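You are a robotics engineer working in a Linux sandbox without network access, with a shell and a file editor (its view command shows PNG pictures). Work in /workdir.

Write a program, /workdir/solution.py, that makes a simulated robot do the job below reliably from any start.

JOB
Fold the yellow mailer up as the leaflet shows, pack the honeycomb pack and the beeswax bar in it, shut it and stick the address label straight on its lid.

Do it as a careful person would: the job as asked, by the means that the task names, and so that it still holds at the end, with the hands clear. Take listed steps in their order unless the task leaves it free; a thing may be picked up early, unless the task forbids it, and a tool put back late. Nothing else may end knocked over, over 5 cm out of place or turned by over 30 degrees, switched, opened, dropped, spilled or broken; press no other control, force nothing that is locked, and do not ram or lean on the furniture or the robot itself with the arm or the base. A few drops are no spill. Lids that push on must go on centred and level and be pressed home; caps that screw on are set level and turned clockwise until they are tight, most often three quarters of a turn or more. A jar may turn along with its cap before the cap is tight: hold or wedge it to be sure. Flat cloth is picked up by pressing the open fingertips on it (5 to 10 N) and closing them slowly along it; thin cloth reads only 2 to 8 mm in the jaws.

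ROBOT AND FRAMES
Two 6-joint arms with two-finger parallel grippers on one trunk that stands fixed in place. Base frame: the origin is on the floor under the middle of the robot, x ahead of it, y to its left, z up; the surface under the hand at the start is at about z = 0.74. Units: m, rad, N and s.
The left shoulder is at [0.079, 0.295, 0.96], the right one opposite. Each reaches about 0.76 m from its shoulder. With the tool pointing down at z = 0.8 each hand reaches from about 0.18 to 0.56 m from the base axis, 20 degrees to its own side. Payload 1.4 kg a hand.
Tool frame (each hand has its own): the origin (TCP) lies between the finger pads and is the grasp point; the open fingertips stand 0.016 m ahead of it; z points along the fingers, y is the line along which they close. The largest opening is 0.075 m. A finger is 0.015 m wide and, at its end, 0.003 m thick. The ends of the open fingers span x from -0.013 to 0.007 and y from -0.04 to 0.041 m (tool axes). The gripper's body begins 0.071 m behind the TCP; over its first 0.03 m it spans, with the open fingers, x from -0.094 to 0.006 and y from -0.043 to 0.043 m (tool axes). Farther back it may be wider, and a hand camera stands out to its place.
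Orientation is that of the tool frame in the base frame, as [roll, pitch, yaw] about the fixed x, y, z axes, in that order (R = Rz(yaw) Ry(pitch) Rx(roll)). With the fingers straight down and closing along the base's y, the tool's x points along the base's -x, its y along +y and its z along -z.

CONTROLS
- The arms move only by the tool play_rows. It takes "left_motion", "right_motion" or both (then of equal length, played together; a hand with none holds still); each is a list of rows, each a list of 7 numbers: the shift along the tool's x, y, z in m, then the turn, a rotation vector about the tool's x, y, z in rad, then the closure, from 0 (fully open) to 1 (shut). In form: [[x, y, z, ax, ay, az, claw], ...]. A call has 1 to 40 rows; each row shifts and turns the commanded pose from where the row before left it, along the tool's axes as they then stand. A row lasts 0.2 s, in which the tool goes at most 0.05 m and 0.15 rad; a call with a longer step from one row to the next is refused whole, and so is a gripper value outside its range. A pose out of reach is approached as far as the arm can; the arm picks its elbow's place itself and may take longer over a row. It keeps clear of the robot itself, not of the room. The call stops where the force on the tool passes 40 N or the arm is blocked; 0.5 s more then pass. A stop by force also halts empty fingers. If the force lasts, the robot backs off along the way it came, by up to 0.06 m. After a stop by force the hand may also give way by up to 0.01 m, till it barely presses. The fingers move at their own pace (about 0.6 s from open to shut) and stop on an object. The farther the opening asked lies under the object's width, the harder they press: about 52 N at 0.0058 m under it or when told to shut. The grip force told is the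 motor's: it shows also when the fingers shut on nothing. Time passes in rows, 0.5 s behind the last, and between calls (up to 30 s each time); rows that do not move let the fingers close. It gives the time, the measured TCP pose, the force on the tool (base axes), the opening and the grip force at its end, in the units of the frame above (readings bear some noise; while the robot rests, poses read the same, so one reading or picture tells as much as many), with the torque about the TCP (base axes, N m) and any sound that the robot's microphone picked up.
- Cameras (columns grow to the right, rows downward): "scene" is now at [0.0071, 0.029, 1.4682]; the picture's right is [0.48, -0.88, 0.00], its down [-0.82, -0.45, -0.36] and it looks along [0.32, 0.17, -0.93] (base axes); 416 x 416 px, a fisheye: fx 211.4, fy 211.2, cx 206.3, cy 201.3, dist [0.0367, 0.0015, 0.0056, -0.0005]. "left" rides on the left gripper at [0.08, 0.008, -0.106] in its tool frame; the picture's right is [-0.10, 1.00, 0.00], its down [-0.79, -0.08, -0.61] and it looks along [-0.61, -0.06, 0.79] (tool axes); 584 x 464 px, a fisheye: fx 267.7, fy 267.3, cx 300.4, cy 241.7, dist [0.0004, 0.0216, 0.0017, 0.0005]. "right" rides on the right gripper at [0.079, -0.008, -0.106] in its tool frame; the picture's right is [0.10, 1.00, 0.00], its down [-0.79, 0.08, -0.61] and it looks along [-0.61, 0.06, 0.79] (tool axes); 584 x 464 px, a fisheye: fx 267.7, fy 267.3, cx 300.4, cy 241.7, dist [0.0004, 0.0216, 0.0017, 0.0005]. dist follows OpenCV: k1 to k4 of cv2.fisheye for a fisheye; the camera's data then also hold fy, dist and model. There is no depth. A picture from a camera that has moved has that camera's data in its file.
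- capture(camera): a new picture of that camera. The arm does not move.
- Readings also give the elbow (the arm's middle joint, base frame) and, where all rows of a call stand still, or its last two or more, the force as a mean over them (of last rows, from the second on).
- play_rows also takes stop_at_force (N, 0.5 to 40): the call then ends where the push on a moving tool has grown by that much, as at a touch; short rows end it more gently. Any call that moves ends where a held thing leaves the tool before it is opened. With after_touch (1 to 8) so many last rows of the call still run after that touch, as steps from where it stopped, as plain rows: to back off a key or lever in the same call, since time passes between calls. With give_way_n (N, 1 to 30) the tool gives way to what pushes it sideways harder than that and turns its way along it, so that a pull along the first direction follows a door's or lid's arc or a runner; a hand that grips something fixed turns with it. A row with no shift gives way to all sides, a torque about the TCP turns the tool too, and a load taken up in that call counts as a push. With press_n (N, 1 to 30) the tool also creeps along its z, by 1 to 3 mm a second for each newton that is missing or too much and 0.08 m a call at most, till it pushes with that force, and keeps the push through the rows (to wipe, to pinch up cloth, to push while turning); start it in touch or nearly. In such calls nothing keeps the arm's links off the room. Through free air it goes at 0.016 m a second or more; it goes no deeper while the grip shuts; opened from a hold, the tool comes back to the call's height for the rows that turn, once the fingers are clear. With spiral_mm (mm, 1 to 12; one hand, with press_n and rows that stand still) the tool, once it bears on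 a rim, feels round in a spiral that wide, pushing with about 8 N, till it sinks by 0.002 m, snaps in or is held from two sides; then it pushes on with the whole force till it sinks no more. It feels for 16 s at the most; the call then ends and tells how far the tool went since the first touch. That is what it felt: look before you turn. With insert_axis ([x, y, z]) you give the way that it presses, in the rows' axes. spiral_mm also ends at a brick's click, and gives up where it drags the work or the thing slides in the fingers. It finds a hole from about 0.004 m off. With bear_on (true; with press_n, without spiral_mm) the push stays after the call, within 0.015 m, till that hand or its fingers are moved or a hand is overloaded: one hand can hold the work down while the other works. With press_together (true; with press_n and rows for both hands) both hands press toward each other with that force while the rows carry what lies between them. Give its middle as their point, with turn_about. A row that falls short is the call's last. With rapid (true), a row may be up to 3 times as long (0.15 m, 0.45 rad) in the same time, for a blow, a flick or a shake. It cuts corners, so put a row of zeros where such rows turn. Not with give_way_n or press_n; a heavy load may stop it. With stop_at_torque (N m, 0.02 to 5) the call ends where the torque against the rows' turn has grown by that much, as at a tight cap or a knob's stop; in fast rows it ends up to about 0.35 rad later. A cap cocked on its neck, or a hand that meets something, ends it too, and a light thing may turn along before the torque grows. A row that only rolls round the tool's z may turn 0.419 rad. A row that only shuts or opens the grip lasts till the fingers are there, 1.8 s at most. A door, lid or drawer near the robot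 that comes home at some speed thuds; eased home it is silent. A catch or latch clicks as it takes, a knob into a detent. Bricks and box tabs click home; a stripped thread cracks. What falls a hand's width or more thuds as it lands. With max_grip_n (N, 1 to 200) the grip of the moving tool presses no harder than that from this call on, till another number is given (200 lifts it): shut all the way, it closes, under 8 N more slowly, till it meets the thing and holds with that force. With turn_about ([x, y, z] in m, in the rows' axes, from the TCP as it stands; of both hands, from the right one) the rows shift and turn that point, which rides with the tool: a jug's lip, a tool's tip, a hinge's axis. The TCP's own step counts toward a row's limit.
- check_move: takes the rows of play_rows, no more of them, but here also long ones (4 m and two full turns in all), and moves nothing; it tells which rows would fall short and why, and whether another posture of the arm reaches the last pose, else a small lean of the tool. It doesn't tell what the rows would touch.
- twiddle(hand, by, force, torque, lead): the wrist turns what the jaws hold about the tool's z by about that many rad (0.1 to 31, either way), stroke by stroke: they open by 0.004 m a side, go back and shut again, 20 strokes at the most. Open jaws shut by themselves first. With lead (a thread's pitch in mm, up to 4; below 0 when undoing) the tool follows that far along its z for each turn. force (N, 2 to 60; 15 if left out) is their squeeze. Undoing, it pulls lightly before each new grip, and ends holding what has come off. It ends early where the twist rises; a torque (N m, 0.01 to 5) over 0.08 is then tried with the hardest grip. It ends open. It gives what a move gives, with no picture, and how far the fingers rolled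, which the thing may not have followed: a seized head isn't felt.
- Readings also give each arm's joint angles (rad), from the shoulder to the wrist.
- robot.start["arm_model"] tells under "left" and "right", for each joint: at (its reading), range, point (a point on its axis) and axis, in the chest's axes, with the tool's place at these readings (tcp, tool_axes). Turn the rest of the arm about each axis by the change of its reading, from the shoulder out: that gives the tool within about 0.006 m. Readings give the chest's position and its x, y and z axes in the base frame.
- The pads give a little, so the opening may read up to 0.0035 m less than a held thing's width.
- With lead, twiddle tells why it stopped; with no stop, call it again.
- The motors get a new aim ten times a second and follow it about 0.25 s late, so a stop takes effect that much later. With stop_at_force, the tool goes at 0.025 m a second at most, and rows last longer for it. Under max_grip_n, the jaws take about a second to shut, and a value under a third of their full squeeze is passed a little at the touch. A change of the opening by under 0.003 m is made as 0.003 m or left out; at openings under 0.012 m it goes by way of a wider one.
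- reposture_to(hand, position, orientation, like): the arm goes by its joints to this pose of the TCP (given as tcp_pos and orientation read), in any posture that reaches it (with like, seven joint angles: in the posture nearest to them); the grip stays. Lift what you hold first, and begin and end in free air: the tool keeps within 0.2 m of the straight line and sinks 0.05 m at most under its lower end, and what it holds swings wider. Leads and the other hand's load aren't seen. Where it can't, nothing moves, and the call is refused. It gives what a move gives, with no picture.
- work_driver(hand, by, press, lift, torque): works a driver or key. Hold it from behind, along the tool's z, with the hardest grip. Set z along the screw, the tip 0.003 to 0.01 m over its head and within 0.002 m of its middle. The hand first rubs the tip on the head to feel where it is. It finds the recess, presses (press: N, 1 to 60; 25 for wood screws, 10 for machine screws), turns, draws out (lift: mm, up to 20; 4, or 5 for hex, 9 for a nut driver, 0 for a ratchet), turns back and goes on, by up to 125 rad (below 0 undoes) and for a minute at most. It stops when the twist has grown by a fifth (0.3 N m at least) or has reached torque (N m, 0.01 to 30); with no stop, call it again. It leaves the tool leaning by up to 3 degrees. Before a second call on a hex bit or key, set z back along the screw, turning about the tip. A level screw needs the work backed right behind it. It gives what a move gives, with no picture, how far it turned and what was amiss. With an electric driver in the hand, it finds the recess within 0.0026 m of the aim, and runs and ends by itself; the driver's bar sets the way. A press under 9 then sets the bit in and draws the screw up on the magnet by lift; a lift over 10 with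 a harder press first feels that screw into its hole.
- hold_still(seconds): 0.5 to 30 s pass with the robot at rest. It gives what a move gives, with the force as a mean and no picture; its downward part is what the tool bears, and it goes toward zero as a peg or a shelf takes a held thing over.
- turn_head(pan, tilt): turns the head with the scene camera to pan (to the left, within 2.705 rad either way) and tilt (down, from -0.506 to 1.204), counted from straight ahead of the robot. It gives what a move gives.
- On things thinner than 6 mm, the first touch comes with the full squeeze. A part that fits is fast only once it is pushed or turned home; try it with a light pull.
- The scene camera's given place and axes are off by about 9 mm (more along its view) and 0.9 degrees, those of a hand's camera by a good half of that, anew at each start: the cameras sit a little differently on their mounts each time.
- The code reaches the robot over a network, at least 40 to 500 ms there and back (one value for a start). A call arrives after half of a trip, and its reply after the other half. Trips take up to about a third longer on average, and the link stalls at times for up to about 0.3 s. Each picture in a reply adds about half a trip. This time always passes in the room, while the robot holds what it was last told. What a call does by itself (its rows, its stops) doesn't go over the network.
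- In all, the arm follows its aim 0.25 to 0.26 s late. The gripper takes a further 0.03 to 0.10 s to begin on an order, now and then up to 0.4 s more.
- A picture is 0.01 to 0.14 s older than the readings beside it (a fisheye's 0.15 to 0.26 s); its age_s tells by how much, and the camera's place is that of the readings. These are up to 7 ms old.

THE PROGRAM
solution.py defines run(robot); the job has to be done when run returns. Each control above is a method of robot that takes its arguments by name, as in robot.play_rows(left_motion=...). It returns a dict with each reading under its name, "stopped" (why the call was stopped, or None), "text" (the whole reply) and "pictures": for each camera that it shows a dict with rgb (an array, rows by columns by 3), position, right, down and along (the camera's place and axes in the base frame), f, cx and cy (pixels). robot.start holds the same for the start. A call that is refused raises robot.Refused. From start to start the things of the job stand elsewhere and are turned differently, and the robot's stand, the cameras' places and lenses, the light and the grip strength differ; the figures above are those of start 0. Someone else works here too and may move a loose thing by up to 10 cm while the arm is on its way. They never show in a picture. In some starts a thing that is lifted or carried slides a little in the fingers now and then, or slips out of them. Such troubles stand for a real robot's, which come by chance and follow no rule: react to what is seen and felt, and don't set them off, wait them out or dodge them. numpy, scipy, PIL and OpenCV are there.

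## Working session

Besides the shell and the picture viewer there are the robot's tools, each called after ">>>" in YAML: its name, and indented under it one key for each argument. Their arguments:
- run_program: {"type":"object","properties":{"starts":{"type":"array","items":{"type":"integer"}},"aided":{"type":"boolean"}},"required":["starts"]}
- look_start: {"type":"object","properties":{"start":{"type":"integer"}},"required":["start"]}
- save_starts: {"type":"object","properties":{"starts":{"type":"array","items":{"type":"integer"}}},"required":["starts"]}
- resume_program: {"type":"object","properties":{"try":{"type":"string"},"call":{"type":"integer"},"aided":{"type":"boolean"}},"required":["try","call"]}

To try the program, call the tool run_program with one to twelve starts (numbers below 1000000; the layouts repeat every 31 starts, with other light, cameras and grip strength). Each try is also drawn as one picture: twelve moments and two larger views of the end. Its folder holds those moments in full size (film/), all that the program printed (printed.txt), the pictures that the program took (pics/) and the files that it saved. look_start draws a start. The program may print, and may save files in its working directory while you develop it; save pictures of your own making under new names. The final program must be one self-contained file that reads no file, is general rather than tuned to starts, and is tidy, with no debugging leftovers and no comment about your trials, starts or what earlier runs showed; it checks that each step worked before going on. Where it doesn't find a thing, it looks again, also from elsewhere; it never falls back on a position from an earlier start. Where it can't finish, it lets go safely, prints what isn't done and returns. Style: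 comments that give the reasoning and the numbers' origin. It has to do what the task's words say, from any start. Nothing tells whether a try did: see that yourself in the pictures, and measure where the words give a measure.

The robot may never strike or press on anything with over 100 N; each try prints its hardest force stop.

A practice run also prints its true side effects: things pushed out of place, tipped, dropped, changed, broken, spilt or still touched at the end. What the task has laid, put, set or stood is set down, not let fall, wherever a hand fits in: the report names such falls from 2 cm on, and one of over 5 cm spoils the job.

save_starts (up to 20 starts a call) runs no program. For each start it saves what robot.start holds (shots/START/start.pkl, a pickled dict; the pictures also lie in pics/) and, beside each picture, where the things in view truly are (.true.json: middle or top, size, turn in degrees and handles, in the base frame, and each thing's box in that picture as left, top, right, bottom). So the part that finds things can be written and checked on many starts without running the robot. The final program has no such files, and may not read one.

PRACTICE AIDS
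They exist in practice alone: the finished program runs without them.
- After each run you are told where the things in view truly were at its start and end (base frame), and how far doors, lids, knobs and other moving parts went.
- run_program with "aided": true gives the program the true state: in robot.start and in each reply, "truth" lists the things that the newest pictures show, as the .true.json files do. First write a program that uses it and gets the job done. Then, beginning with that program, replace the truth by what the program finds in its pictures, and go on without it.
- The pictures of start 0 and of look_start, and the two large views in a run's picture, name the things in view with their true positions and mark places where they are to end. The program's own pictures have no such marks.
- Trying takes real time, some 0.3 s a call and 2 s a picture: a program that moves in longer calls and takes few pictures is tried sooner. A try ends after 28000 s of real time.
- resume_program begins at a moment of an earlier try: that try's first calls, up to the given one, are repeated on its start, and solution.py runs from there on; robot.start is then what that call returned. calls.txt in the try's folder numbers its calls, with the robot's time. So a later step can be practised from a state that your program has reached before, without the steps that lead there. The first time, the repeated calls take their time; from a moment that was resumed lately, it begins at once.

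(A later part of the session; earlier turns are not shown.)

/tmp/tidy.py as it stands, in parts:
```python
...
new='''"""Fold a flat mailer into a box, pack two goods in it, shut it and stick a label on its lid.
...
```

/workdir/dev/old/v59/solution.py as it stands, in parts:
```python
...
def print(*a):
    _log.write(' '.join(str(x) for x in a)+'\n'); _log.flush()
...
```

>>> run_program:
  starts: [4001,4003,4005,4007,4009,4011,4013,4015,4018,4021,4024,4027]

```text
start 4001: the program ran to its end; ended at 1203 s after 543 calls; force stops 0; side effects: none; picture: runs/091_start4001/film.png
truly, at the start (base frame, m): yellow mailer middle [0.474, 0.051, 0.741], turned 158.0 degrees; honeycomb pack middle [0.474, 0.35, 0.753], turned -31.0 degrees; yellow mailer inside top [0.473, 0.047, 0.743], turned 158.0 degrees; beeswax bar middle [0.667, 0.22, 0.75], turned -119.0 degrees; address label middle [0.629, -0.255, 0.815], turned -87.0 degrees; yellow mailer right lid wing middle [0.309, -0.072, 0.741], turned to 0.0 degrees (shut 90.0, open 0.0); yellow mailer right back ear middle [0.33, 0.015, 0.741], turned to 0.0 degrees (shut 90.0, open 0.0); yellow mailer lid middle [0.41, -0.111, 0.741], turned to -0.0 degrees (shut 90.0, open 0.0); yellow mailer right wall top middle [0.326, 0.11, 0.741], turned to -0.0 degrees (shut 90.0, open 0.0); yellow mailer right outer wall middle [0.356, 0.098, 0.741], turned to -0.0 degrees (shut 90.0, open 0.0); yellow mailer right inner wall middle [0.296, 0.122, 0.741], turned to -0.0 degrees (shut 90.0, open 0.0); yellow mailer back wall middle [0.442, -0.031, 0.741], turned to -0.0 degrees (shut 90.0, open 0.0); yellow mailer tuck flap middle [0.379, -0.188, 0.741], turned to -0.0 degrees (shut 90.0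, open 0.0); yellow mailer right front ear middle [0.394, 0.176, 0.741], turned to -0.0 degrees (shut 90.0, open 0.0); yellow mailer left lid wing middle [0.51, -0.152, 0.741], turned to 0.0 degrees (shut 90.0, open 0.0); yellow mailer left back ear middle [0.555, -0.074, 0.741], turned to 0.0 degrees (shut 90.0, open 0.0)
truly, at the end (base frame, m): yellow mailer middle [0.413, 0.067, 0.741], turned -49.0 degrees; address label middle [0.428, 0.051, 0.799], turned -50.0 degrees; yellow mailer left wall top middle [0.351, 0.139, 0.799], turned to 92.1 degrees (shut 90.0, open 0.0)
truly, parts that move: yellow mailer right lid wing turns from 90 (shut) to 0 (open) degrees: 0 at the start, 0 to 163.8 on the way, 94.8 at the end; yellow mailer right back ear turns from 90 (shut) to 0 (open) degrees: 0 at the start, 0 to 155.1 on the way, 89.5 at the end; yellow mailer lid turns from 90 (shut) to 0 (open) degrees: -0 at the start, -0.5 to 91.2 on the way, 91.2 at the end; yellow mailer right wall top turns from 90 (shut) to 0 (open) degrees: -0 at the start, -0.3 to 99.3 on the way, 91.4 at the end; yellow mailer right outer wall turns from 90 (shut) to 0 (open) degrees: -0 at the start, -0 to 90.5 on the way, 89.5 at the end; yellow mailer right inner wall turns from 90 (shut) to 0 (open) degrees: -0 at the start, -0 to 107 on the way, 87.9 at the end; yellow mailer back wall turns from 90 (shut) to 0 (open) degrees: -0 at the start, -0.1 to 91.3 on the way, 91.1 at the end; yellow mailer tuck flap turns from 90 (shut) to 0 (open) degrees: -0 at the start, -0.9 to 122.6 on the way, 88.4 at the end
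The mailer is folded, packed, shut and labelled.

start 4003: the program ran to its end; ended at 1178 s after 532 calls; force stops 0; side effects: none; picture: runs/091_start4003/film.png
truly, at the start (base frame, m): yellow mailer middle [0.395, -0.03, 0.741], turned -84.0 degrees; honeycomb pack middle [0.286, 0.279, 0.753], turned -176.0 degrees; yellow mailer inside top [0.399, -0.03, 0.743], turned -84.0 degrees; beeswax bar middle [0.433, 0.297, 0.75], turned 156.0 degrees; address label middle [0.427, -0.411, 0.815], turned -71.0 degrees; yellow mailer right front ear middle [0.321, -0.159, 0.741], turned to -0.0 degrees (shut 90.0, open 0.0); yellow mailer front wall middle [0.308, -0.039, 0.741], turned to 0.0 degrees (shut 90.0, open 0.0); yellow mailer right outer wall middle [0.408, -0.157, 0.741], turned to -0.0 degrees (shut 90.0, open 0.0); yellow mailer right wall top middle [0.411, -0.189, 0.741], turned to 0.0 degrees (shut 90.0, open 0.0); yellow mailer right inner wall middle [0.415, -0.221, 0.741], turned to 0.0 degrees (shut 90.0, open 0.0); yellow mailer left front ear middle [0.297, 0.082, 0.741], turned to -0.0 degrees (shut 90.0, open 0.0); yellow mailer left inner wall middle [0.376, 0.161, 0.741], turned to 0.0 degrees (shut 90.0, open 0.0); yellow mailer left wall top middle [0.379, 0.129, 0.741], turned to 0.0 degrees (shut 90.0, open 0.0); yellow mailer left outer wall middle [0.382, 0.097, 0.741], turned to -0.0 degrees (shut 90.0, open 0.0); yellow mailer right back ear middle [0.494, -0.142, 0.741], turned to 0.0 degrees (shut 90.0, open 0.0); yellow mailer back wall middle [0.483, -0.021, 0.741], turned to -0.0 degrees (shut 90.0, open 0.0)
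truly, at the end (base frame, m): yellow mailer middle [0.383, 0.075, 0.741], turned -48.0 degrees; address label middle [0.395, 0.057, 0.799], turned -47.0 degrees; label feeder middle [0.467, -0.397, 0.777], turned -71.0 degrees; suction nozzle middle [0.4, 0.766, 0.765], turned -90.0 degrees; yellow mailer left wall top middle [0.319, 0.145, 0.799], turned to 91.8 degrees (shut 90.0, open 0.0); yellow mailer left outer wall middle [0.317, 0.148, 0.771], turned to 89.5 degrees (shut 90.0, open 0.0); inlet elbow middle [0.54, 0.765, 0.782], turned 90.0 degrees
truly, parts that move: yellow mailer right front ear turns from 90 (shut) to 0 (open) degrees: -0 at the start, -24.3 to 155.5 on the way, 89.6 at the end; yellow mailer front wall turns from 90 (shut) to 0 (open) degrees: 0 at the start, 0 to 145 on the way, 89.3 at the end; yellow mailer right outer wall turns from 90 (shut) to 0 (open) degrees: -0 at the start, -0 to 90.4 on the way, 89.5 at the end; yellow mailer right wall top turns from 90 (shut) to 0 (open) degrees: 0 at the start, -0.1 to 99.2 on the way, 90.1 at the end; yellow mailer right inner wall turns from 90 (shut) to 0 (open) degrees: 0 at the start, -0.1 to 104.3 on the way, 89.1 at the end; yellow mailer left front ear turns from 90 (shut) to 0 (open) degrees: -0 at the start, -24.3 to 155.5 on the way, 89.6 at the end; yellow mailer left inner wall turns from 90 (shut) to 0 (open) degrees: 0 at the start, 0 to 108 on the way, 87.4 at the end; yellow mailer left wall top turns from 90 (shut) to 0 (open) degrees: 0 at the start, -0.2 to 98.8 on the way, 91.8 at the end
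Trying again: the pack is not where it was
The mailer is folded, packed, shut and labelled.

start 4005: the program ran to its end; ended at 1189 s after 543 calls; force stops 0; side effects: none; picture: runs/091_start4005/film.png
truly, at the start (base frame, m): yellow mailer middle [0.455, 0.0, 0.741], turned 50.0 degrees; honeycomb pack middle [0.476, 0.297, 0.753], turned 177.0 degrees; yellow mailer inside top [0.452, 0.003, 0.743], turned 50.0 degrees; beeswax bar middle [0.349, 0.326, 0.75], turned -1.0 degrees; address label middle [0.408, -0.382, 0.815], turned -119.0 degrees; yellow mailer right lid wing middle [0.391, 0.196, 0.741], turned to 0.0 degrees (shut 90.0, open 0.0); yellow mailer lid middle [0.322, 0.113, 0.741], turned to -0.0 degrees (shut 90.0, open 0.0); yellow mailer tuck flap middle [0.259, 0.167, 0.741], turned to -0.0 degrees (shut 90.0, open 0.0); yellow mailer right back ear middle [0.467, 0.149, 0.741], turned to 0.0 degrees (shut 90.0, open 0.0); yellow mailer back wall middle [0.388, 0.057, 0.741], turned to -0.0 degrees (shut 90.0, open 0.0); yellow mailer left inner wall middle [0.331, -0.146, 0.741], turned to 0.0 degrees (shut 90.0, open 0.0); yellow mailer left wall top middle [0.352, -0.122, 0.741], turned to 0.0 degrees (shut 90.0, open 0.0); yellow mailer left outer wall middle [0.373, -0.097, 0.741], turned to -0.0 degrees (shut 90.0, open 0.0); yellow mailer left back ear middle [0.311, -0.036, 0.741], turned to 0.0 degrees (shut 90.0, open 0.0); yellow mailer left lid wing middle [0.251, 0.031, 0.741], turned to 0.0 degrees (shut 90.0, open 0.0); yellow mailer left front ear middle [0.443, -0.148, 0.741], turned to -0.0 degrees (shut 90.0, open 0.0)
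truly, at the end (base frame, m): yellow mailer middle [0.399, 0.06, 0.741], turned -49.0 degrees; address label middle [0.415, 0.043, 0.799], turned -50.0 degrees; label feeder middle [0.445, -0.403, 0.777], turned -119.0 degrees; suction nozzle middle [0.45, 0.816, 0.765], turned -90.0 degrees; yellow mailer left wall top middle [0.337, 0.132, 0.8], turned to 89.3 degrees (shut 90.0, open 0.0); yellow mailer left outer wall middle [0.335, 0.135, 0.771], turned to 89.5 degrees (shut 90.0, open 0.0)
truly, parts that move: yellow mailer right lid wing turns from 90 (shut) to 0 (open) degrees: 0 at the start, 0 to 163.3 on the way, 94.5 at the end; yellow mailer lid turns from 90 (shut) to 0 (open) degrees: -0 at the start, -0.8 to 91.2 on the way, 91.2 at the end; yellow mailer tuck flap turns from 90 (shut) to 0 (open) degrees: -0 at the start, -0.2 to 122.7 on the way, 88.4 at the end; yellow mailer right back ear turns from 90 (shut) to 0 (open) degrees: 0 at the start, 0 to 153.4 on the way, 89.5 at the end; yellow mailer back wall turns from 90 (shut) to 0 (open) degrees: -0 at the start, -0.1 to 91.3 on the way, 91.1 at the end; yellow mailer left inner wall turns from 90 (shut) to 0 (open) degrees: 0 at the start, 0 to 112 on the way, 90 at the end; yellow mailer left wall top turns from 90 (shut) to 0 (open) degrees: 0 at the start, 0 to 98.4 on the way, 89.3 at the end; yellow mailer left outer wall turns from 90 (shut) to 0 (open) degrees: -0 at the start, -0 to 90.4 on the way, 89.5 at the end
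The mailer is folded, packed, shut and labelled.

start 4007: the program ran to its end; ended at 1308 s after 578 calls; force stops 0; side effects: none; picture: runs/091_start4007/film.png
truly, at the start (base frame, m): yellow mailer middle [0.394, 0.112, 0.741], turned 117.0 degrees; honeycomb pack middle [0.553, 0.401, 0.753], turned 6.0 degrees; yellow mailer inside top [0.39, 0.11, 0.743], turned 117.0 degrees; beeswax bar middle [0.4, 0.381, 0.75], turned -61.0 degrees; address label middle [0.326, -0.195, 0.815], turned -73.0 degrees; yellow mailer right inner wall middle [0.307, 0.283, 0.741], turned to 0.0 degrees (shut 90.0, open 0.0); yellow mailer lid middle [0.238, 0.034, 0.741], turned to -0.0 degrees (shut 90.0, open 0.0); yellow mailer left lid wing middle [0.285, -0.064, 0.741], turned to 0.0 degrees (shut 90.0, open 0.0); yellow mailer right wall top middle [0.322, 0.255, 0.741], turned to 0.0 degrees (shut 90.0, open 0.0); yellow mailer right outer wall middle [0.336, 0.226, 0.741], turned to -0.0 degrees (shut 90.0, open 0.0); yellow mailer back wall middle [0.315, 0.073, 0.741], turned to -0.0 degrees (shut 90.0, open 0.0); yellow mailer right front ear middle [0.417, 0.259, 0.741], turned to -0.0 degrees (shut 90.0, open 0.0); yellow mailer tuck flap middle [0.164, -0.003, 0.741], turned to -0.0 degrees (shut 90.0, open 0.0); yellow mailer left back ear middle [0.37, -0.035, 0.741], turned to 0.0 degrees (shut 90.0, open 0.0); yellow mailer right back ear middle [0.262, 0.181, 0.741], turned to 0.0 degrees (shut 90.0, open 0.0); yellow mailer right lid wing middle [0.188, 0.13, 0.741], turned to 0.0 degrees (shut 90.0, open 0.0)
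truly, at the end (base frame, m): yellow mailer middle [0.383, 0.068, 0.741], turned -48.0 degrees; address label middle [0.396, 0.051, 0.799], turned -49.0 degrees; label feeder middle [0.367, -0.182, 0.777], turned -73.0 degrees; yellow mailer left wall top middle [0.319, 0.139, 0.799], turned to 91.8 degrees (shut 90.0, open 0.0); yellow mailer left outer wall middle [0.317, 0.141, 0.771], turned to 89.5 degrees (shut 90.0, open 0.0)
truly, parts that move: yellow mailer right inner wall turns from 90 (shut) to 0 (open) degrees: 0 at the start, 0 to 105 on the way, 86.6 at the end; yellow mailer lid turns from 90 (shut) to 0 (open) degrees: -0 at the start, -1.8 to 91.2 on the way, 91.2 at the end; yellow mailer left lid wing turns from 90 (shut) to 0 (open) degrees: 0 at the start, -0.1 to 166.8 on the way, 96.5 at the end; yellow mailer right wall top turns from 90 (shut) to 0 (open) degrees: 0 at the start, 0 to 98.6 on the way, 92.7 at the end; yellow mailer right outer wall turns from 90 (shut) to 0 (open) degrees: -0 at the start, -0 to 90.5 on the way, 89.5 at the end; yellow mailer back wall turns from 90 (shut) to 0 (open) degrees: -0 at the start, -0.1 to 91.3 on the way, 91.1 at the end; yellow mailer right front ear turns from 90 (shut) to 0 (open) degrees: -0 at the start, -27.9 to 155.6 on the way, 89.6 at the end; yellow mailer tuck flap turns from 90 (shut) to 0 (open) degrees: -0 at the start, -0.3 to 119.8 on the way, 88.6 at the end
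The mailer is folded, packed, shut and labelled.

start 4009: the program ran to its end; ended at 1152 s after 509 calls; force stops 0; side effects: none; picture: runs/091_start4009/film.png
truly, at the start (base frame, m): yellow mailer middle [0.377, 0.179, 0.741], turned -81.0 degrees; honeycomb pack middle [0.388, 0.483, 0.753], turned -52.0 degrees; yellow mailer inside top [0.381, 0.18, 0.743], turned -81.0 degrees; beeswax bar middle [0.497, 0.451, 0.75], turned 52.0 degrees; address label middle [0.386, -0.244, 0.815], turned -74.0 degrees; yellow mailer left wall top middle [0.352, 0.337, 0.741], turned to 0.0 degrees (shut 90.0, open 0.0); yellow mailer left inner wall middle [0.347, 0.368, 0.741], turned to 0.0 degrees (shut 90.0, open 0.0); yellow mailer right front ear middle [0.311, 0.045, 0.741], turned to -0.0 degrees (shut 90.0, open 0.0); yellow mailer left outer wall middle [0.357, 0.305, 0.741], turned to -0.0 degrees (shut 90.0, open 0.0); yellow mailer left front ear middle [0.272, 0.284, 0.741], turned to -0.0 degrees (shut 90.0, open 0.0); yellow mailer left back ear middle [0.443, 0.312, 0.741], turned to 0.0 degrees (shut 90.0, open 0.0); yellow mailer right wall top middle [0.403, 0.021, 0.741], turned to 0.0 degrees (shut 90.0, open 0.0); yellow mailer right outer wall middle [0.398, 0.053, 0.741], turned to -0.0 degrees (shut 90.0, open 0.0); yellow mailer right inner wall middle [0.408, -0.01, 0.741], turned to 0.0 degrees (shut 90.0, open 0.0); yellow mailer front wall middle [0.291, 0.165, 0.741], turned to 0.0 degrees (shut 90.0, open 0.0); yellow mailer back wall middle [0.464, 0.193, 0.741], turned to -0.0 degrees (shut 90.0, open 0.0)
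truly, at the end (base frame, m): yellow mailer middle [0.382, 0.074, 0.741], turned -49.0 degrees; address label middle [0.399, 0.058, 0.799], turned -48.0 degrees; label feeder middle [0.427, -0.233, 0.777], turned -74.0 degrees; yellow mailer left wall top middle [0.319, 0.146, 0.8], turned to 90.1 degrees (shut 90.0, open 0.0); yellow mailer left outer wall middle [0.317, 0.148, 0.771], turned to 89.5 degrees (shut 90.0, open 0.0)
truly, parts that move: yellow mailer left wall top turns from 90 (shut) to 0 (open) degrees: 0 at the start, 0 to 98.4 on the way, 90.1 at the end; yellow mailer left inner wall turns from 90 (shut) to 0 (open) degrees: 0 at the start, 0 to 111.8 on the way, 89.1 at the end; yellow mailer right front ear turns from 90 (shut) to 0 (open) degrees: -0 at the start, -24.7 to 155.9 on the way, 89.7 at the end; yellow mailer left outer wall turns from 90 (shut) to 0 (open) degrees: -0 at the start, -0 to 90.4 on the way, 89.5 at the end; yellow mailer left front ear turns from 90 (shut) to 0 (open) degrees: -0 at the start, -24.7 to 154.6 on the way, 89.6 at the end; yellow mailer left back ear turns from 90 (shut) to 0 (open) degrees: 0 at the start, 0 to 152.8 on the way, 89.5 at the end; yellow mailer right wall top turns from 90 (shut) to 0 (open) degrees: 0 at the start, -0.4 to 99.3 on the way, 91.5 at the end; yellow mailer right outer wall turns from 90 (shut) to 0 (open) degrees: -0 at the start, -0 to 90.5 on the way, 89.5 at the end
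The mailer is folded, packed, shut and labelled.

start 4011: the program ran to its end; ended at 1239 s after 549 calls; force stops 0; side effects: none; picture: runs/091_start4011/film.png
truly, at the start (base frame, m): yellow mailer middle [0.356, 0.136, 0.741], turned -58.0 degrees; honeycomb pack middle [0.311, 0.542, 0.753], turned -85.0 degrees; yellow mailer inside top [0.359, 0.138, 0.743], turned -58.0 degrees; beeswax bar middle [0.411, 0.404, 0.75], turned -101.0 degrees; address label middle [0.348, -0.255, 0.815], turned -64.0 degrees; yellow mailer left inner wall middle [0.253, 0.298, 0.741], turned to 0.0 degrees (shut 90.0, open 0.0); yellow mailer left wall top middle [0.27, 0.272, 0.741], turned to 0.0 degrees (shut 90.0, open 0.0); yellow mailer front wall middle [0.281, 0.09, 0.741], turned to 0.0 degrees (shut 90.0, open 0.0); yellow mailer right front ear middle [0.347, -0.012, 0.741], turned to -0.0 degrees (shut 90.0, open 0.0); yellow mailer left outer wall middle [0.288, 0.244, 0.741], turned to -0.0 degrees (shut 90.0, open 0.0); yellow mailer left back ear middle [0.364, 0.285, 0.741], turned to 0.0 degrees (shut 90.0, open 0.0); yellow mailer left front ear middle [0.218, 0.192, 0.741], turned to -0.0 degrees (shut 90.0, open 0.0); yellow mailer right outer wall middle [0.423, 0.028, 0.741], turned to -0.0 degrees (shut 90.0, open 0.0); yellow mailer right wall top middle [0.441, 0.001, 0.741], turned to 0.0 degrees (shut 90.0, open 0.0); yellow mailer left lid wing middle [0.446, 0.322, 0.741], turned to 0.0 degrees (shut 90.0, open 0.0); yellow mailer right inner wall middle [0.458, -0.026, 0.741], turned to 0.0 degrees (shut 90.0, open 0.0)
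truly, at the end (base frame, m): yellow mailer middle [0.395, 0.062, 0.741], turned -50.0 degrees; address label middle [0.409, 0.044, 0.799], turned -50.0 degrees; label feeder middle [0.386, -0.236, 0.777], turned -64.0 degrees; fuel cartridge middle [0.43, -0.85, 0.805], turned -90.0 degrees; yellow mailer left wall top middle [0.333, 0.135, 0.8], turned to 89.9 degrees (shut 90.0, open 0.0); yellow mailer left outer wall middle [0.331, 0.137, 0.771], turned to 89.5 degrees (shut 90.0, open 0.0)
truly, parts that move: yellow mailer left inner wall turns from 90 (shut) to 0 (open) degrees: 0 at the start, 0 to 109.6 on the way, 89.4 at the end; yellow mailer left wall top turns from 90 (shut) to 0 (open) degrees: 0 at the start, 0 to 99 on the way, 89.9 at the end; yellow mailer front wall turns from 90 (shut) to 0 (open) degrees: 0 at the start, 0 to 144.4 on the way, 89.3 at the end; yellow mailer right front ear turns from 90 (shut) to 0 (open) degrees: -0 at the start, -22.4 to 155.1 on the way, 89.6 at the end; yellow mailer left outer wall turns from 90 (shut) to 0 (open) degrees: -0 at the start, -0 to 90.4 on the way, 89.5 at the end; yellow mailer left back ear turns from 90 (shut) to 0 (open) degrees: 0 at the start, 0 to 151.3 on the way, 89.5 at the end; yellow mailer left front ear turns from 90 (shut) to 0 (open) degrees: -0 at the start, -22.4 to 155 on the way, 89.6 at the end; yellow mailer right outer wall turns from 90 (shut) to 0 (open) degrees: -0 at the start, -0 to 90.5 on the way, 89.5 at the end
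The mailer is folded, packed, shut and labelled.

start 4013: the program ran to its end; ended at 1238 s after 567 calls; force stops 0; side effects: none; picture: runs/091_start4013/film.png
truly, at the start (base frame, m): yellow mailer middle [0.536, 0.094, 0.741], turned 147.0 degrees; honeycomb pack middle [0.408, 0.365, 0.753], turned -75.0 degrees; yellow mailer inside top [0.534, 0.09, 0.743], turned 147.0 degrees; beeswax bar middle [0.517, 0.377, 0.75], turned 18.0 degrees; address label middle [0.581, -0.204, 0.815], turned -89.0 degrees; yellow mailer right lid wing middle [0.349, 0.007, 0.741], turned to 0.0 degrees (shut 90.0, open 0.0); yellow mailer right inner wall middle [0.376, 0.199, 0.741], turned to 0.0 degrees (shut 90.0, open 0.0); yellow mailer tuck flap middle [0.395, -0.121, 0.741], turned to -0.0 degrees (shut 90.0, open 0.0); yellow mailer right wall top middle [0.402, 0.182, 0.741], turned to 0.0 degrees (shut 90.0, open 0.0); yellow mailer lid middle [0.44, -0.052, 0.741], turned to -0.0 degrees (shut 90.0, open 0.0); yellow mailer right outer wall middle [0.429, 0.164, 0.741], turned to -0.0 degrees (shut 90.0, open 0.0); yellow mailer right back ear middle [0.387, 0.088, 0.741], turned to 0.0 degrees (shut 90.0, open 0.0); yellow mailer right front ear middle [0.482, 0.233, 0.741], turned to -0.0 degrees (shut 90.0, open 0.0); yellow mailer back wall middle [0.487, 0.02, 0.741], turned to -0.0 degrees (shut 90.0, open 0.0); yellow mailer left lid wing middle [0.53, -0.113, 0.741], turned to 0.0 degrees (shut 90.0, open 0.0); yellow mailer front wall middle [0.584, 0.167, 0.741], turned to 0.0 degrees (shut 90.0, open 0.0)
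truly, at the end (base frame, m): yellow mailer middle [0.414, 0.072, 0.741], turned -50.0 degrees; address label middle [0.432, 0.054, 0.799], turned -51.0 degrees; yellow mailer left wall top middle [0.353, 0.145, 0.799], turned to 93.0 degrees (shut 90.0, open 0.0)
truly, parts that move: yellow mailer right lid wing turns from 90 (shut) to 0 (open) degrees: 0 at the start, 0 to 165.8 on the way, 95.7 at the end; yellow mailer right inner wall turns from 90 (shut) to 0 (open) degrees: 0 at the start, 0 to 108.6 on the way, 85.8 at the end; yellow mailer tuck flap turns from 90 (shut) to 0 (open) degrees: -0 at the start, -0.3 to 119.2 on the way, 88.3 at the end; yellow mailer right wall top turns from 90 (shut) to 0 (open) degrees: 0 at the start, 0 to 99.4 on the way, 93.5 at the end; yellow mailer lid turns from 90 (shut) to 0 (open) degrees: -0 at the start, -0.6 to 91.2 on the way, 91.2 at the end; yellow mailer right outer wall turns from 90 (shut) to 0 (open) degrees: -0 at the start, -0 to 90.4 on the way, 89.5 at the end; yellow mailer right back ear turns from 90 (shut) to 0 (open) degrees: 0 at the start, 0 to 151.5 on the way, 89.5 at the end; yellow mailer right front ear turns from 90 (shut) to 0 (open) degrees: -0 at the start, -27.2 to 155.4 on the way, 89.5 at the end
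Trying again: the bar is not where it was
The mailer is folded, packed, shut and labelled.

start 4015: the program ran to its end; ended at 1275 s after 518 calls; force stops 0; side effects: none; picture: runs/091_start4015/film.png
truly, at the start (base frame, m): yellow mailer middle [0.417, 0.108, 0.741], turned -92.0 degrees; honeycomb pack middle [0.348, 0.468, 0.753], turned -18.0 degrees; yellow mailer inside top [0.421, 0.108, 0.743], turned -92.0 degrees; beeswax bar middle [0.59, 0.345, 0.75], turned -79.0 degrees; address label middle [0.539, -0.226, 0.815], turned -103.0 degrees; yellow mailer right front ear middle [0.325, -0.009, 0.741], turned to -0.0 degrees (shut 90.0, open 0.0); yellow mailer right wall top middle [0.41, -0.051, 0.741], turned to 0.0 degrees (shut 90.0, open 0.0); yellow mailer right outer wall middle [0.411, -0.019, 0.741], turned to -0.0 degrees (shut 90.0, open 0.0); yellow mailer right inner wall middle [0.408, -0.083, 0.741], turned to 0.0 degrees (shut 90.0, open 0.0); yellow mailer front wall middle [0.329, 0.112, 0.741], turned to 0.0 degrees (shut 90.0, open 0.0); yellow mailer left front ear middle [0.335, 0.233, 0.741], turned to -0.0 degrees (shut 90.0, open 0.0); yellow mailer left inner wall middle [0.425, 0.3, 0.741], turned to 0.0 degrees (shut 90.0, open 0.0); yellow mailer left wall top middle [0.423, 0.268, 0.741], turned to 0.0 degrees (shut 90.0, open 0.0); yellow mailer left outer wall middle [0.422, 0.236, 0.741], turned to -0.0 degrees (shut 90.0, open 0.0); yellow mailer right back ear middle [0.498, -0.016, 0.741], turned to 0.0 degrees (shut 90.0, open 0.0); yellow mailer left back ear middle [0.508, 0.226, 0.741], turned to 0.0 degrees (shut 90.0, open 0.0)
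truly, at the end (base frame, m): yellow mailer middle [0.39, 0.062, 0.741], turned -49.0 degrees; address label middle [0.404, 0.046, 0.799], turned -49.0 degrees; yellow mailer left wall top middle [0.327, 0.134, 0.799], turned to 90.5 degrees (shut 90.0, open 0.0); yellow mailer left outer wall middle [0.325, 0.137, 0.771], turned to 89.5 degrees (shut 90.0, open 0.0)
truly, parts that move: yellow mailer right front ear turns from 90 (shut) to 0 (open) degrees: -0 at the start, -26.9 to 155.5 on the way, 89.7 at the end; yellow mailer right wall top turns from 90 (shut) to 0 (open) degrees: 0 at the start, -0.1 to 99.4 on the way, 90 at the end; yellow mailer right outer wall turns from 90 (shut) to 0 (open) degrees: -0 at the start, -0 to 90.4 on the way, 89.5 at the end; yellow mailer right inner wall turns from 90 (shut) to 0 (open) degrees: 0 at the start, -0.1 to 104.6 on the way, 89.3 at the end; yellow mailer front wall turns from 90 (shut) to 0 (open) degrees: 0 at the start, 0 to 146 on the way, 89.3 at the end; yellow mailer left front ear turns from 90 (shut) to 0 (open) degrees: -0 at the start, -26.9 to 155.4 on the way, 89.6 at the end; yellow mailer left inner wall turns from 90 (shut) to 0 (open) degrees: 0 at the start, 0 to 110 on the way, 88.8 at the end; yellow mailer left wall top turns from 90 (shut) to 0 (open) degrees: 0 at the start, -0.3 to 99.1 on the way, 90.5 at the end
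The mailer is folded, packed, shut and labelled.

start 4018: the program ran to its end; ended at 1274 s after 508 calls; force stops 0; side effects: none; picture: runs/091_start4018/film.png
truly, at the start (base frame, m): yellow mailer middle [0.447, -0.003, 0.741], turned -122.0 degrees; honeycomb pack middle [0.397, 0.328, 0.753], turned -115.0 degrees; yellow mailer inside top [0.45, -0.005, 0.743], turned -122.0 degrees; beeswax bar middle [0.617, 0.235, 0.75], turned 161.0 degrees; address label middle [0.382, -0.352, 0.815], turned -81.0 degrees; yellow mailer right front ear middle [0.309, -0.06, 0.741], turned to -0.0 degrees (shut 90.0, open 0.0); yellow mailer right outer wall middle [0.379, -0.111, 0.741], turned to -0.0 degrees (shut 90.0, open 0.0); yellow mailer right wall top middle [0.362, -0.138, 0.741], turned to 0.0 degrees (shut 90.0, open 0.0); yellow mailer right inner wall middle [0.346, -0.166, 0.741], turned to 0.0 degrees (shut 90.0, open 0.0); yellow mailer front wall middle [0.372, 0.044, 0.741], turned to 0.0 degrees (shut 90.0, open 0.0); yellow mailer right back ear middle [0.457, -0.151, 0.741], turned to 0.0 degrees (shut 90.0, open 0.0); yellow mailer back wall middle [0.522, -0.049, 0.741], turned to -0.0 degrees (shut 90.0, open 0.0); yellow mailer right lid wing middle [0.539, -0.187, 0.741], turned to 0.0 degrees (shut 90.0, open 0.0); yellow mailer left front ear middle [0.437, 0.146, 0.741], turned to -0.0 degrees (shut 90.0, open 0.0); yellow mailer left outer wall middle [0.514, 0.106, 0.741], turned to -0.0 degrees (shut 90.0, open 0.0); label feeder middle [0.424, -0.345, 0.777], turned -81.0 degrees
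truly, at the end (base frame, m): yellow mailer middle [0.389, 0.06, 0.741], turned -49.0 degrees; address label middle [0.406, 0.041, 0.799], turned -50.0 degrees; label feeder middle [0.424, -0.345, 0.777], turned -81.0 degrees; yellow mailer left wall top middle [0.326, 0.132, 0.799], turned to 92.2 degrees (shut 90.0, open 0.0)
truly, parts that move: yellow mailer right front ear turns from 90 (shut) to 0 (open) degrees: -0 at the start, -20.5 to 154.7 on the way, 89.6 at the end; yellow mailer right outer wall turns from 90 (shut) to 0 (open) degrees: -0 at the start, -0 to 90.5 on the way, 89.5 at the end; yellow mailer right wall top turns from 90 (shut) to 0 (open) degrees: 0 at the start, 0 to 99.3 on the way, 90.1 at the end; yellow mailer right inner wall turns from 90 (shut) to 0 (open) degrees: 0 at the start, 0 to 104.3 on the way, 89.2 at the end; yellow mailer front wall turns from 90 (shut) to 0 (open) degrees: 0 at the start, 0 to 143.6 on the way, 89.3 at the end; yellow mailer right back ear turns from 90 (shut) to 0 (open) degrees: 0 at the start, 0 to 152.3 on the way, 89.5 at the end; yellow mailer back wall turns from 90 (shut) to 0 (open) degrees: -0 at the start, -0 to 91.3 on the way, 91.1 at the end; yellow mailer right lid wing turns from 90 (shut) to 0 (open) degrees: 0 at the start, 0 to 165.5 on the way, 96.4 at the end
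The mailer is folded, packed, shut and labelled.

start 4021: the program ran to its end; ended at 1171 s after 545 calls; force stops 0; side effects: none; picture: runs/091_start4021/film.png
truly, at the start (base frame, m): yellow mailer middle [0.352, 0.092, 0.741], turned -83.0 degrees; honeycomb pack middle [0.294, 0.401, 0.753], turned -153.0 degrees; yellow mailer inside top [0.356, 0.092, 0.743], turned -83.0 degrees; beeswax bar middle [0.447, 0.405, 0.75], turned 180.0 degrees; address label middle [0.337, -0.225, 0.815], turned -120.0 degrees; yellow mailer right front ear middle [0.28, -0.038, 0.741], turned to -0.0 degrees (shut 90.0, open 0.0); yellow mailer left inner wall middle [0.33, 0.282, 0.741], turned to 0.0 degrees (shut 90.0, open 0.0); yellow mailer left wall top middle [0.334, 0.251, 0.741], turned to 0.0 degrees (shut 90.0, open 0.0); yellow mailer left outer wall middle [0.337, 0.218, 0.741], turned to -0.0 degrees (shut 90.0, open 0.0); yellow mailer right outer wall middle [0.366, -0.035, 0.741], turned to -0.0 degrees (shut 90.0, open 0.0); yellow mailer right wall top middle [0.37, -0.067, 0.741], turned to 0.0 degrees (shut 90.0, open 0.0); yellow mailer right inner wall middle [0.374, -0.099, 0.741], turned to 0.0 degrees (shut 90.0, open 0.0); yellow mailer left back ear middle [0.424, 0.222, 0.741], turned to 0.0 degrees (shut 90.0, open 0.0); yellow mailer front wall middle [0.265, 0.082, 0.741], turned to 0.0 degrees (shut 90.0, open 0.0); yellow mailer left front ear middle [0.252, 0.202, 0.741], turned to -0.0 degrees (shut 90.0, open 0.0); yellow mailer right back ear middle [0.452, -0.019, 0.741], turned to 0.0 degrees (shut 90.0, open 0.0)
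truly, at the end (base frame, m): yellow mailer middle [0.398, 0.067, 0.741], turned -49.0 degrees; address label middle [0.412, 0.051, 0.799], turned -50.0 degrees; label feeder middle [0.374, -0.247, 0.777], turned -120.0 degrees; fuel cartridge middle [0.43, -0.85, 0.805], turned -90.0 degrees; yellow mailer left wall top middle [0.336, 0.139, 0.8], turned to 88.7 degrees (shut 90.0, open 0.0)
truly, parts that move: yellow mailer right front ear turns from 90 (shut) to 0 (open) degrees: -0 at the start, -23.3 to 156 on the way, 89.7 at the end; yellow mailer left inner wall turns from 90 (shut) to 0 (open) degrees: 0 at the start, 0 to 111.6 on the way, 90.6 at the end; yellow mailer left wall top turns from 90 (shut) to 0 (open) degrees: 0 at the start, -0.2 to 98.4 on the way, 88.7 at the end; yellow mailer left outer wall turns from 90 (shut) to 0 (open) degrees: -0 at the start, -0 to 90.4 on the way, 89.5 at the end; yellow mailer right outer wall turns from 90 (shut) to 0 (open) degrees: -0 at the start, -0 to 90.5 on the way, 89.5 at the end; yellow mailer right wall top turns from 90 (shut) to 0 (open) degrees: 0 at the start, -0.5 to 99.3 on the way, 90.3 at the end; yellow mailer right inner wall turns from 90 (shut) to 0 (open) degrees: 0 at the start, -1 to 110.2 on the way, 89 at the end; yellow mailer left back ear turns from 90 (shut) to 0 (open) degrees: 0 at the start, 0 to 148.5 on the way, 89.5 at the end
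The mailer is folded, packed, shut and labelled.

start 4024: the program ran to its end; ended at 1369 s after 557 calls; force stops 0; side effects: none; picture: runs/091_start4024/film.png
truly, at the start (base frame, m): yellow mailer middle [0.448, 0.128, 0.741], turned 95.0 degrees; honeycomb pack middle [0.441, 0.42, 0.753], turned -107.0 degrees; yellow mailer inside top [0.444, 0.128, 0.743], turned 95.0 degrees; beeswax bar middle [0.585, 0.376, 0.75], turned 16.0 degrees; address label middle [0.482, -0.248, 0.815], turned -115.0 degrees; yellow mailer left lid wing middle [0.282, 0.006, 0.741], turned to 0.0 degrees (shut 90.0, open 0.0); yellow mailer left back ear middle [0.371, 0.0, 0.741], turned to 0.0 degrees (shut 90.0, open 0.0); yellow mailer lid middle [0.274, 0.114, 0.741], turned to -0.0 degrees (shut 90.0, open 0.0); yellow mailer tuck flap middle [0.192, 0.107, 0.741], turned to -0.0 degrees (shut 90.0, open 0.0); yellow mailer back wall middle [0.36, 0.121, 0.741], turned to -0.0 degrees (shut 90.0, open 0.0); yellow mailer left outer wall middle [0.458, 0.001, 0.741], turned to -0.0 degrees (shut 90.0, open 0.0); yellow mailer left wall top middle [0.461, -0.031, 0.741], turned to 0.0 degrees (shut 90.0, open 0.0); yellow mailer left inner wall middle [0.464, -0.063, 0.741], turned to 0.0 degrees (shut 90.0, open 0.0); yellow mailer right lid wing middle [0.264, 0.222, 0.741], turned to 0.0 degrees (shut 90.0, open 0.0); yellow mailer right back ear middle [0.352, 0.242, 0.741], turned to 0.0 degrees (shut 90.0, open 0.0); yellow mailer left front ear middle [0.544, 0.014, 0.741], turned to -0.0 degrees (shut 90.0, open 0.0)
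truly, at the end (base frame, m): yellow mailer middle [0.375, 0.076, 0.741], turned -48.0 degrees; address label middle [0.395, 0.059, 0.799], turned -48.0 degrees; yellow mailer left wall top middle [0.311, 0.147, 0.8], turned to 90.4 degrees (shut 90.0, open 0.0); label feeder middle [0.521, -0.266, 0.777], turned -115.0 degrees; yellow mailer left outer wall middle [0.309, 0.149, 0.771], turned to 89.5 degrees (shut 90.0, open 0.0)
truly, parts that move: yellow mailer left lid wing turns from 90 (shut) to 0 (open) degrees: 0 at the start, 0 to 167 on the way, 96.3 at the end; yellow mailer left back ear turns from 90 (shut) to 0 (open) degrees: 0 at the start, 0 to 155.3 on the way, 89.5 at the end; yellow mailer lid turns from 90 (shut) to 0 (open) degrees: -0 at the start, -1.2 to 91.2 on the way, 91.2 at the end; yellow mailer tuck flap turns from 90 (shut) to 0 (open) degrees: -0 at the start, -0.3 to 119.1 on the way, 88.4 at the end; yellow mailer back wall turns from 90 (shut) to 0 (open) degrees: -0 at the start, -0 to 91.3 on the way, 91.1 at the end; yellow mailer left outer wall turns from 90 (shut) to 0 (open) degrees: -0 at the start, -0.1 to 90.4 on the way, 89.5 at the end; yellow mailer left wall top turns from 90 (shut) to 0 (open) degrees: 0 at the start, 0 to 99 on the way, 90.4 at the end; yellow mailer left inner wall turns from 90 (shut) to 0 (open) degrees: 0 at the start, 0 to 112.3 on the way, 88.9 at the end
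The mailer is folded, packed, shut and labelled.

start 4027: the program ran to its end; ended at 1148 s after 542 calls; force stops 0; side effects: none; picture: runs/091_start4027/film.png
truly, at the start (base frame, m): yellow mailer middle [0.356, 0.121, 0.741], turned -151.0 degrees; honeycomb pack middle [0.351, 0.306, 0.753], turned 11.0 degrees; yellow mailer inside top [0.358, 0.117, 0.743], turned -151.0 degrees; beeswax bar middle [0.464, 0.442, 0.75], turned 25.0 degrees; address label middle [0.511, -0.285, 0.815], turned -106.0 degrees; yellow mailer right back ear middle [0.292, -0.013, 0.741], turned to 0.0 degrees (shut 90.0, open 0.0); yellow mailer right lid wing middle [0.346, -0.085, 0.741], turned to 0.0 degrees (shut 90.0, open 0.0); yellow mailer right wall top middle [0.216, 0.044, 0.741], turned to 0.0 degrees (shut 90.0, open 0.0); yellow mailer right outer wall middle [0.244, 0.059, 0.741], turned to -0.0 degrees (shut 90.0, open 0.0); yellow mailer front wall middle [0.313, 0.198, 0.741], turned to 0.0 degrees (shut 90.0, open 0.0); yellow mailer right inner wall middle [0.188, 0.028, 0.741], turned to 0.0 degrees (shut 90.0, open 0.0); yellow mailer left front ear middle [0.42, 0.255, 0.741], turned to -0.0 degrees (shut 90.0, open 0.0); yellow mailer back wall middle [0.398, 0.044, 0.741], turned to -0.0 degrees (shut 90.0, open 0.0); yellow mailer lid middle [0.44, -0.032, 0.741], turned to -0.0 degrees (shut 90.0, open 0.0); yellow mailer right front ear middle [0.208, 0.139, 0.741], turned to -0.0 degrees (shut 90.0, open 0.0); yellow mailer left outer wall middle [0.467, 0.183, 0.741], turned to -0.0 degrees (shut 90.0, open 0.0)
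truly, at the end (base frame, m): yellow mailer middle [0.395, 0.062, 0.741], turned -48.0 degrees; address label middle [0.41, 0.048, 0.799], turned -49.0 degrees; yellow mailer left wall top middle [0.331, 0.132, 0.799], turned to 92.0 degrees (shut 90.0, open 0.0); yellow mailer left outer wall middle [0.328, 0.135, 0.771], turned to 89.5 degrees (shut 90.0, open 0.0)
truly, parts that move: yellow mailer right back ear turns from 90 (shut) to 0 (open) degrees: 0 at the start, 0 to 153.8 on the way, 89.5 at the end; yellow mailer right lid wing turns from 90 (shut) to 0 (open) degrees: 0 at the start, 0 to 167.4 on the way, 96.5 at the end; yellow mailer right wall top turns from 90 (shut) to 0 (open) degrees: 0 at the start, -0.1 to 99.3 on the way, 93.8 at the end; yellow mailer right outer wall turns from 90 (shut) to 0 (open) degrees: -0 at the start, -0 to 90.4 on the way, 89.5 at the end; yellow mailer front wall turns from 90 (shut) to 0 (open) degrees: 0 at the start, 0 to 148.3 on the way, 89.3 at the end; yellow mailer right inner wall turns from 90 (shut) to 0 (open) degrees: 0 at the start, 0 to 111.2 on the way, 85.5 at the end; yellow mailer left front ear turns from 90 (shut) to 0 (open) degrees: -0 at the start, -33.8 to 155.1 on the way, 89.6 at the end; yellow mailer back wall turns from 90 (shut) to 0 (open) degrees: -0 at the start, -0.3 to 91.3 on the way, 91.1 at the end
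Trying again: the pack is not where it was
The mailer is folded, packed, shut and labelled.
```

```bash
cd /workdir && cmp solution.py dev/old/91/solution_final.py && echo same && wc solution.py && ls -d runs/091* && ls runs/091_start4001 runs/091_start4001/film
```

```text
same
  2316  16726 127101 solution.py
runs/091_start4001
runs/091_start4003
runs/091_start4005
runs/091_start4007
runs/091_start4009
runs/091_start4011
runs/091_start4013
runs/091_start4015
runs/091_start4018
runs/091_start4021
runs/091_start4024
runs/091_start4027
runs/091_start4001:
calls.txt
film
film.png
pics
printed.txt
solution.py

runs/091_start4001/film:
00_0s.png
01_172s.png
02_363s.png
03_561s.png
04_644s.png
05_730s.png
06_850s.png
07_920s.png
08_979s.png
09_1081s.png
10_1110s.png
11_1203s.png
```

```bash
cd /workdir && python3 -c "
from PIL import Image, ImageDraw
import glob
ds=sorted(glob.glob('runs/091_start*'))
for d in ds[:1]:
    print(Image.open(d+'/film.png').size, [ (f,Image.open(f).size) for f in sorted(glob.glob(d+'/film/*'))[-1:]])
"; for d in runs/091_start*; do echo "== $d"; tail -n 3 $d/printed.txt; cmp $d/solution.py solution.py; done
```

```text
(1280, 1000) [('runs/091_start4001/film/11_1203s.png', (640, 400))]
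== runs/091_start4001
The mailer is folded, packed, shut and labelled.
== runs/091_start4003
Trying again: the pack is not where it was
The mailer is folded, packed, shut and labelled.
== runs/091_start4005
The mailer is folded, packed, shut and labelled.
== runs/091_start4007
The mailer is folded, packed, shut and labelled.
== runs/091_start4009
The mailer is folded, packed, shut and labelled.
== runs/091_start4011
The mailer is folded, packed, shut and labelled.
== runs/091_start4013
Trying again: the bar is not where it was
The mailer is folded, packed, shut and labelled.
== runs/091_start4015
The mailer is folded, packed, shut and labelled.
== runs/091_start4018
The mailer is folded, packed, shut and labelled.
== runs/091_start4021
The mailer is folded, packed, shut and labelled.
== runs/091_start4024
The mailer is folded, packed, shut and labelled.
== runs/091_start4027
Trying again: the pack is not where it was
The mailer is folded, packed, shut and labelled.
```

View /workdir/runs/091_start4001/film.png

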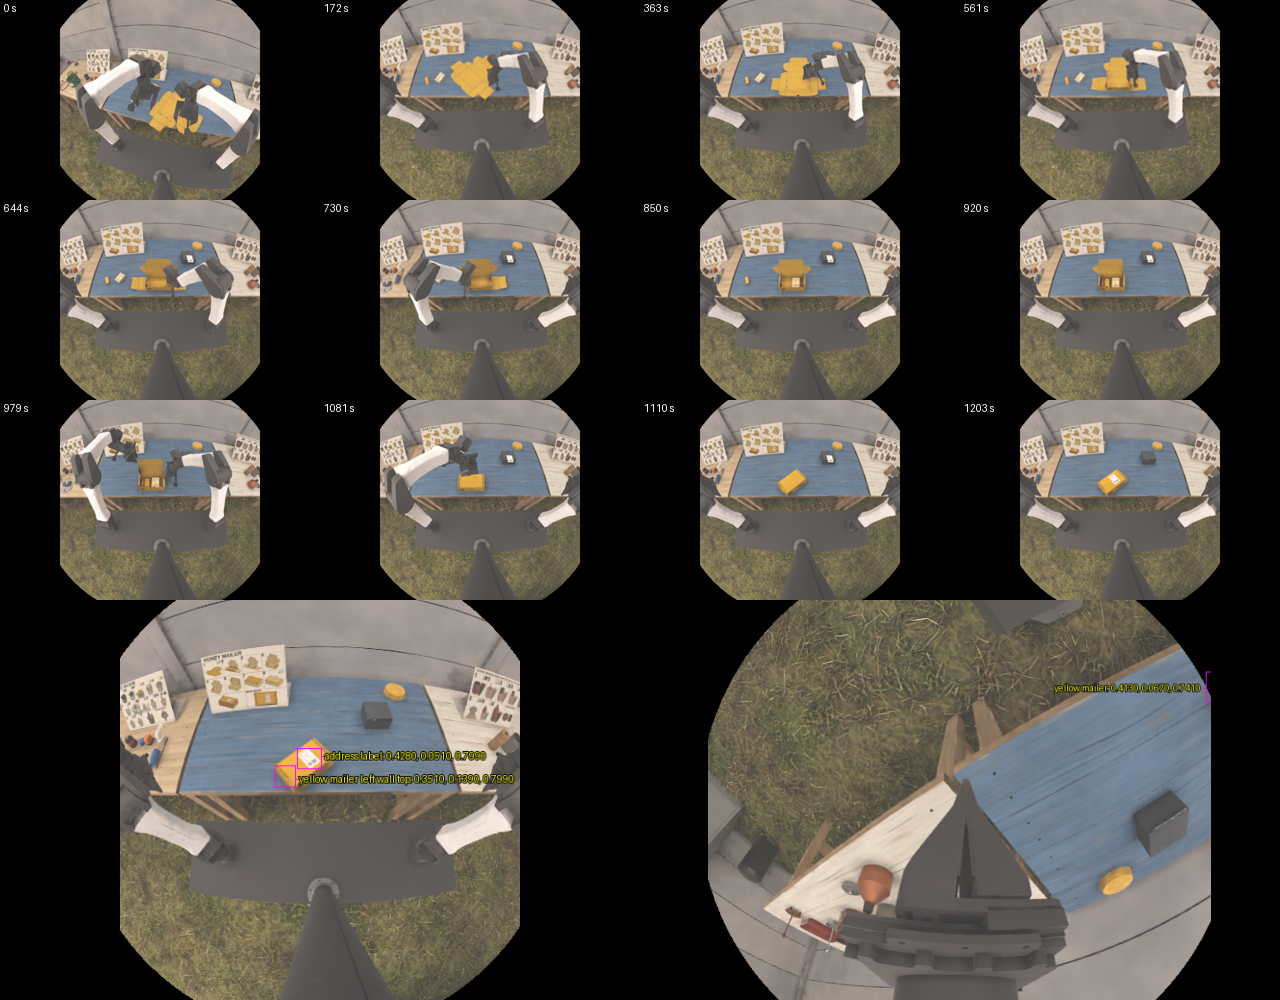

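```bash
cd /workdir && python3 -c "
from PIL import Image, ImageDraw
import glob
ds=sorted(glob.glob('runs/091_start*'))
W=Image.new('RGB',(4*400,3*300))
for i,d in enumerate(ds):
    f=sorted(glob.glob(d+'/film/*'))[-1]
    im=Image.open(f).convert('RGB').crop((220,90,420,240)).resize((400,300),Image.LANCZOS)
    ImageDraw.Draw(im).text((4,4),d[-4:],fill=(255,0,0))
    W.paste(im,((i%4)*400,(i//4)*300))
W.save('/tmp/ends091.png')
"; grep -n -i -E "open\(|pickle|truth|debug|start [0-9]|trial|imwrite|\.save\(" solution.py | head
```

```text
(no output)
```

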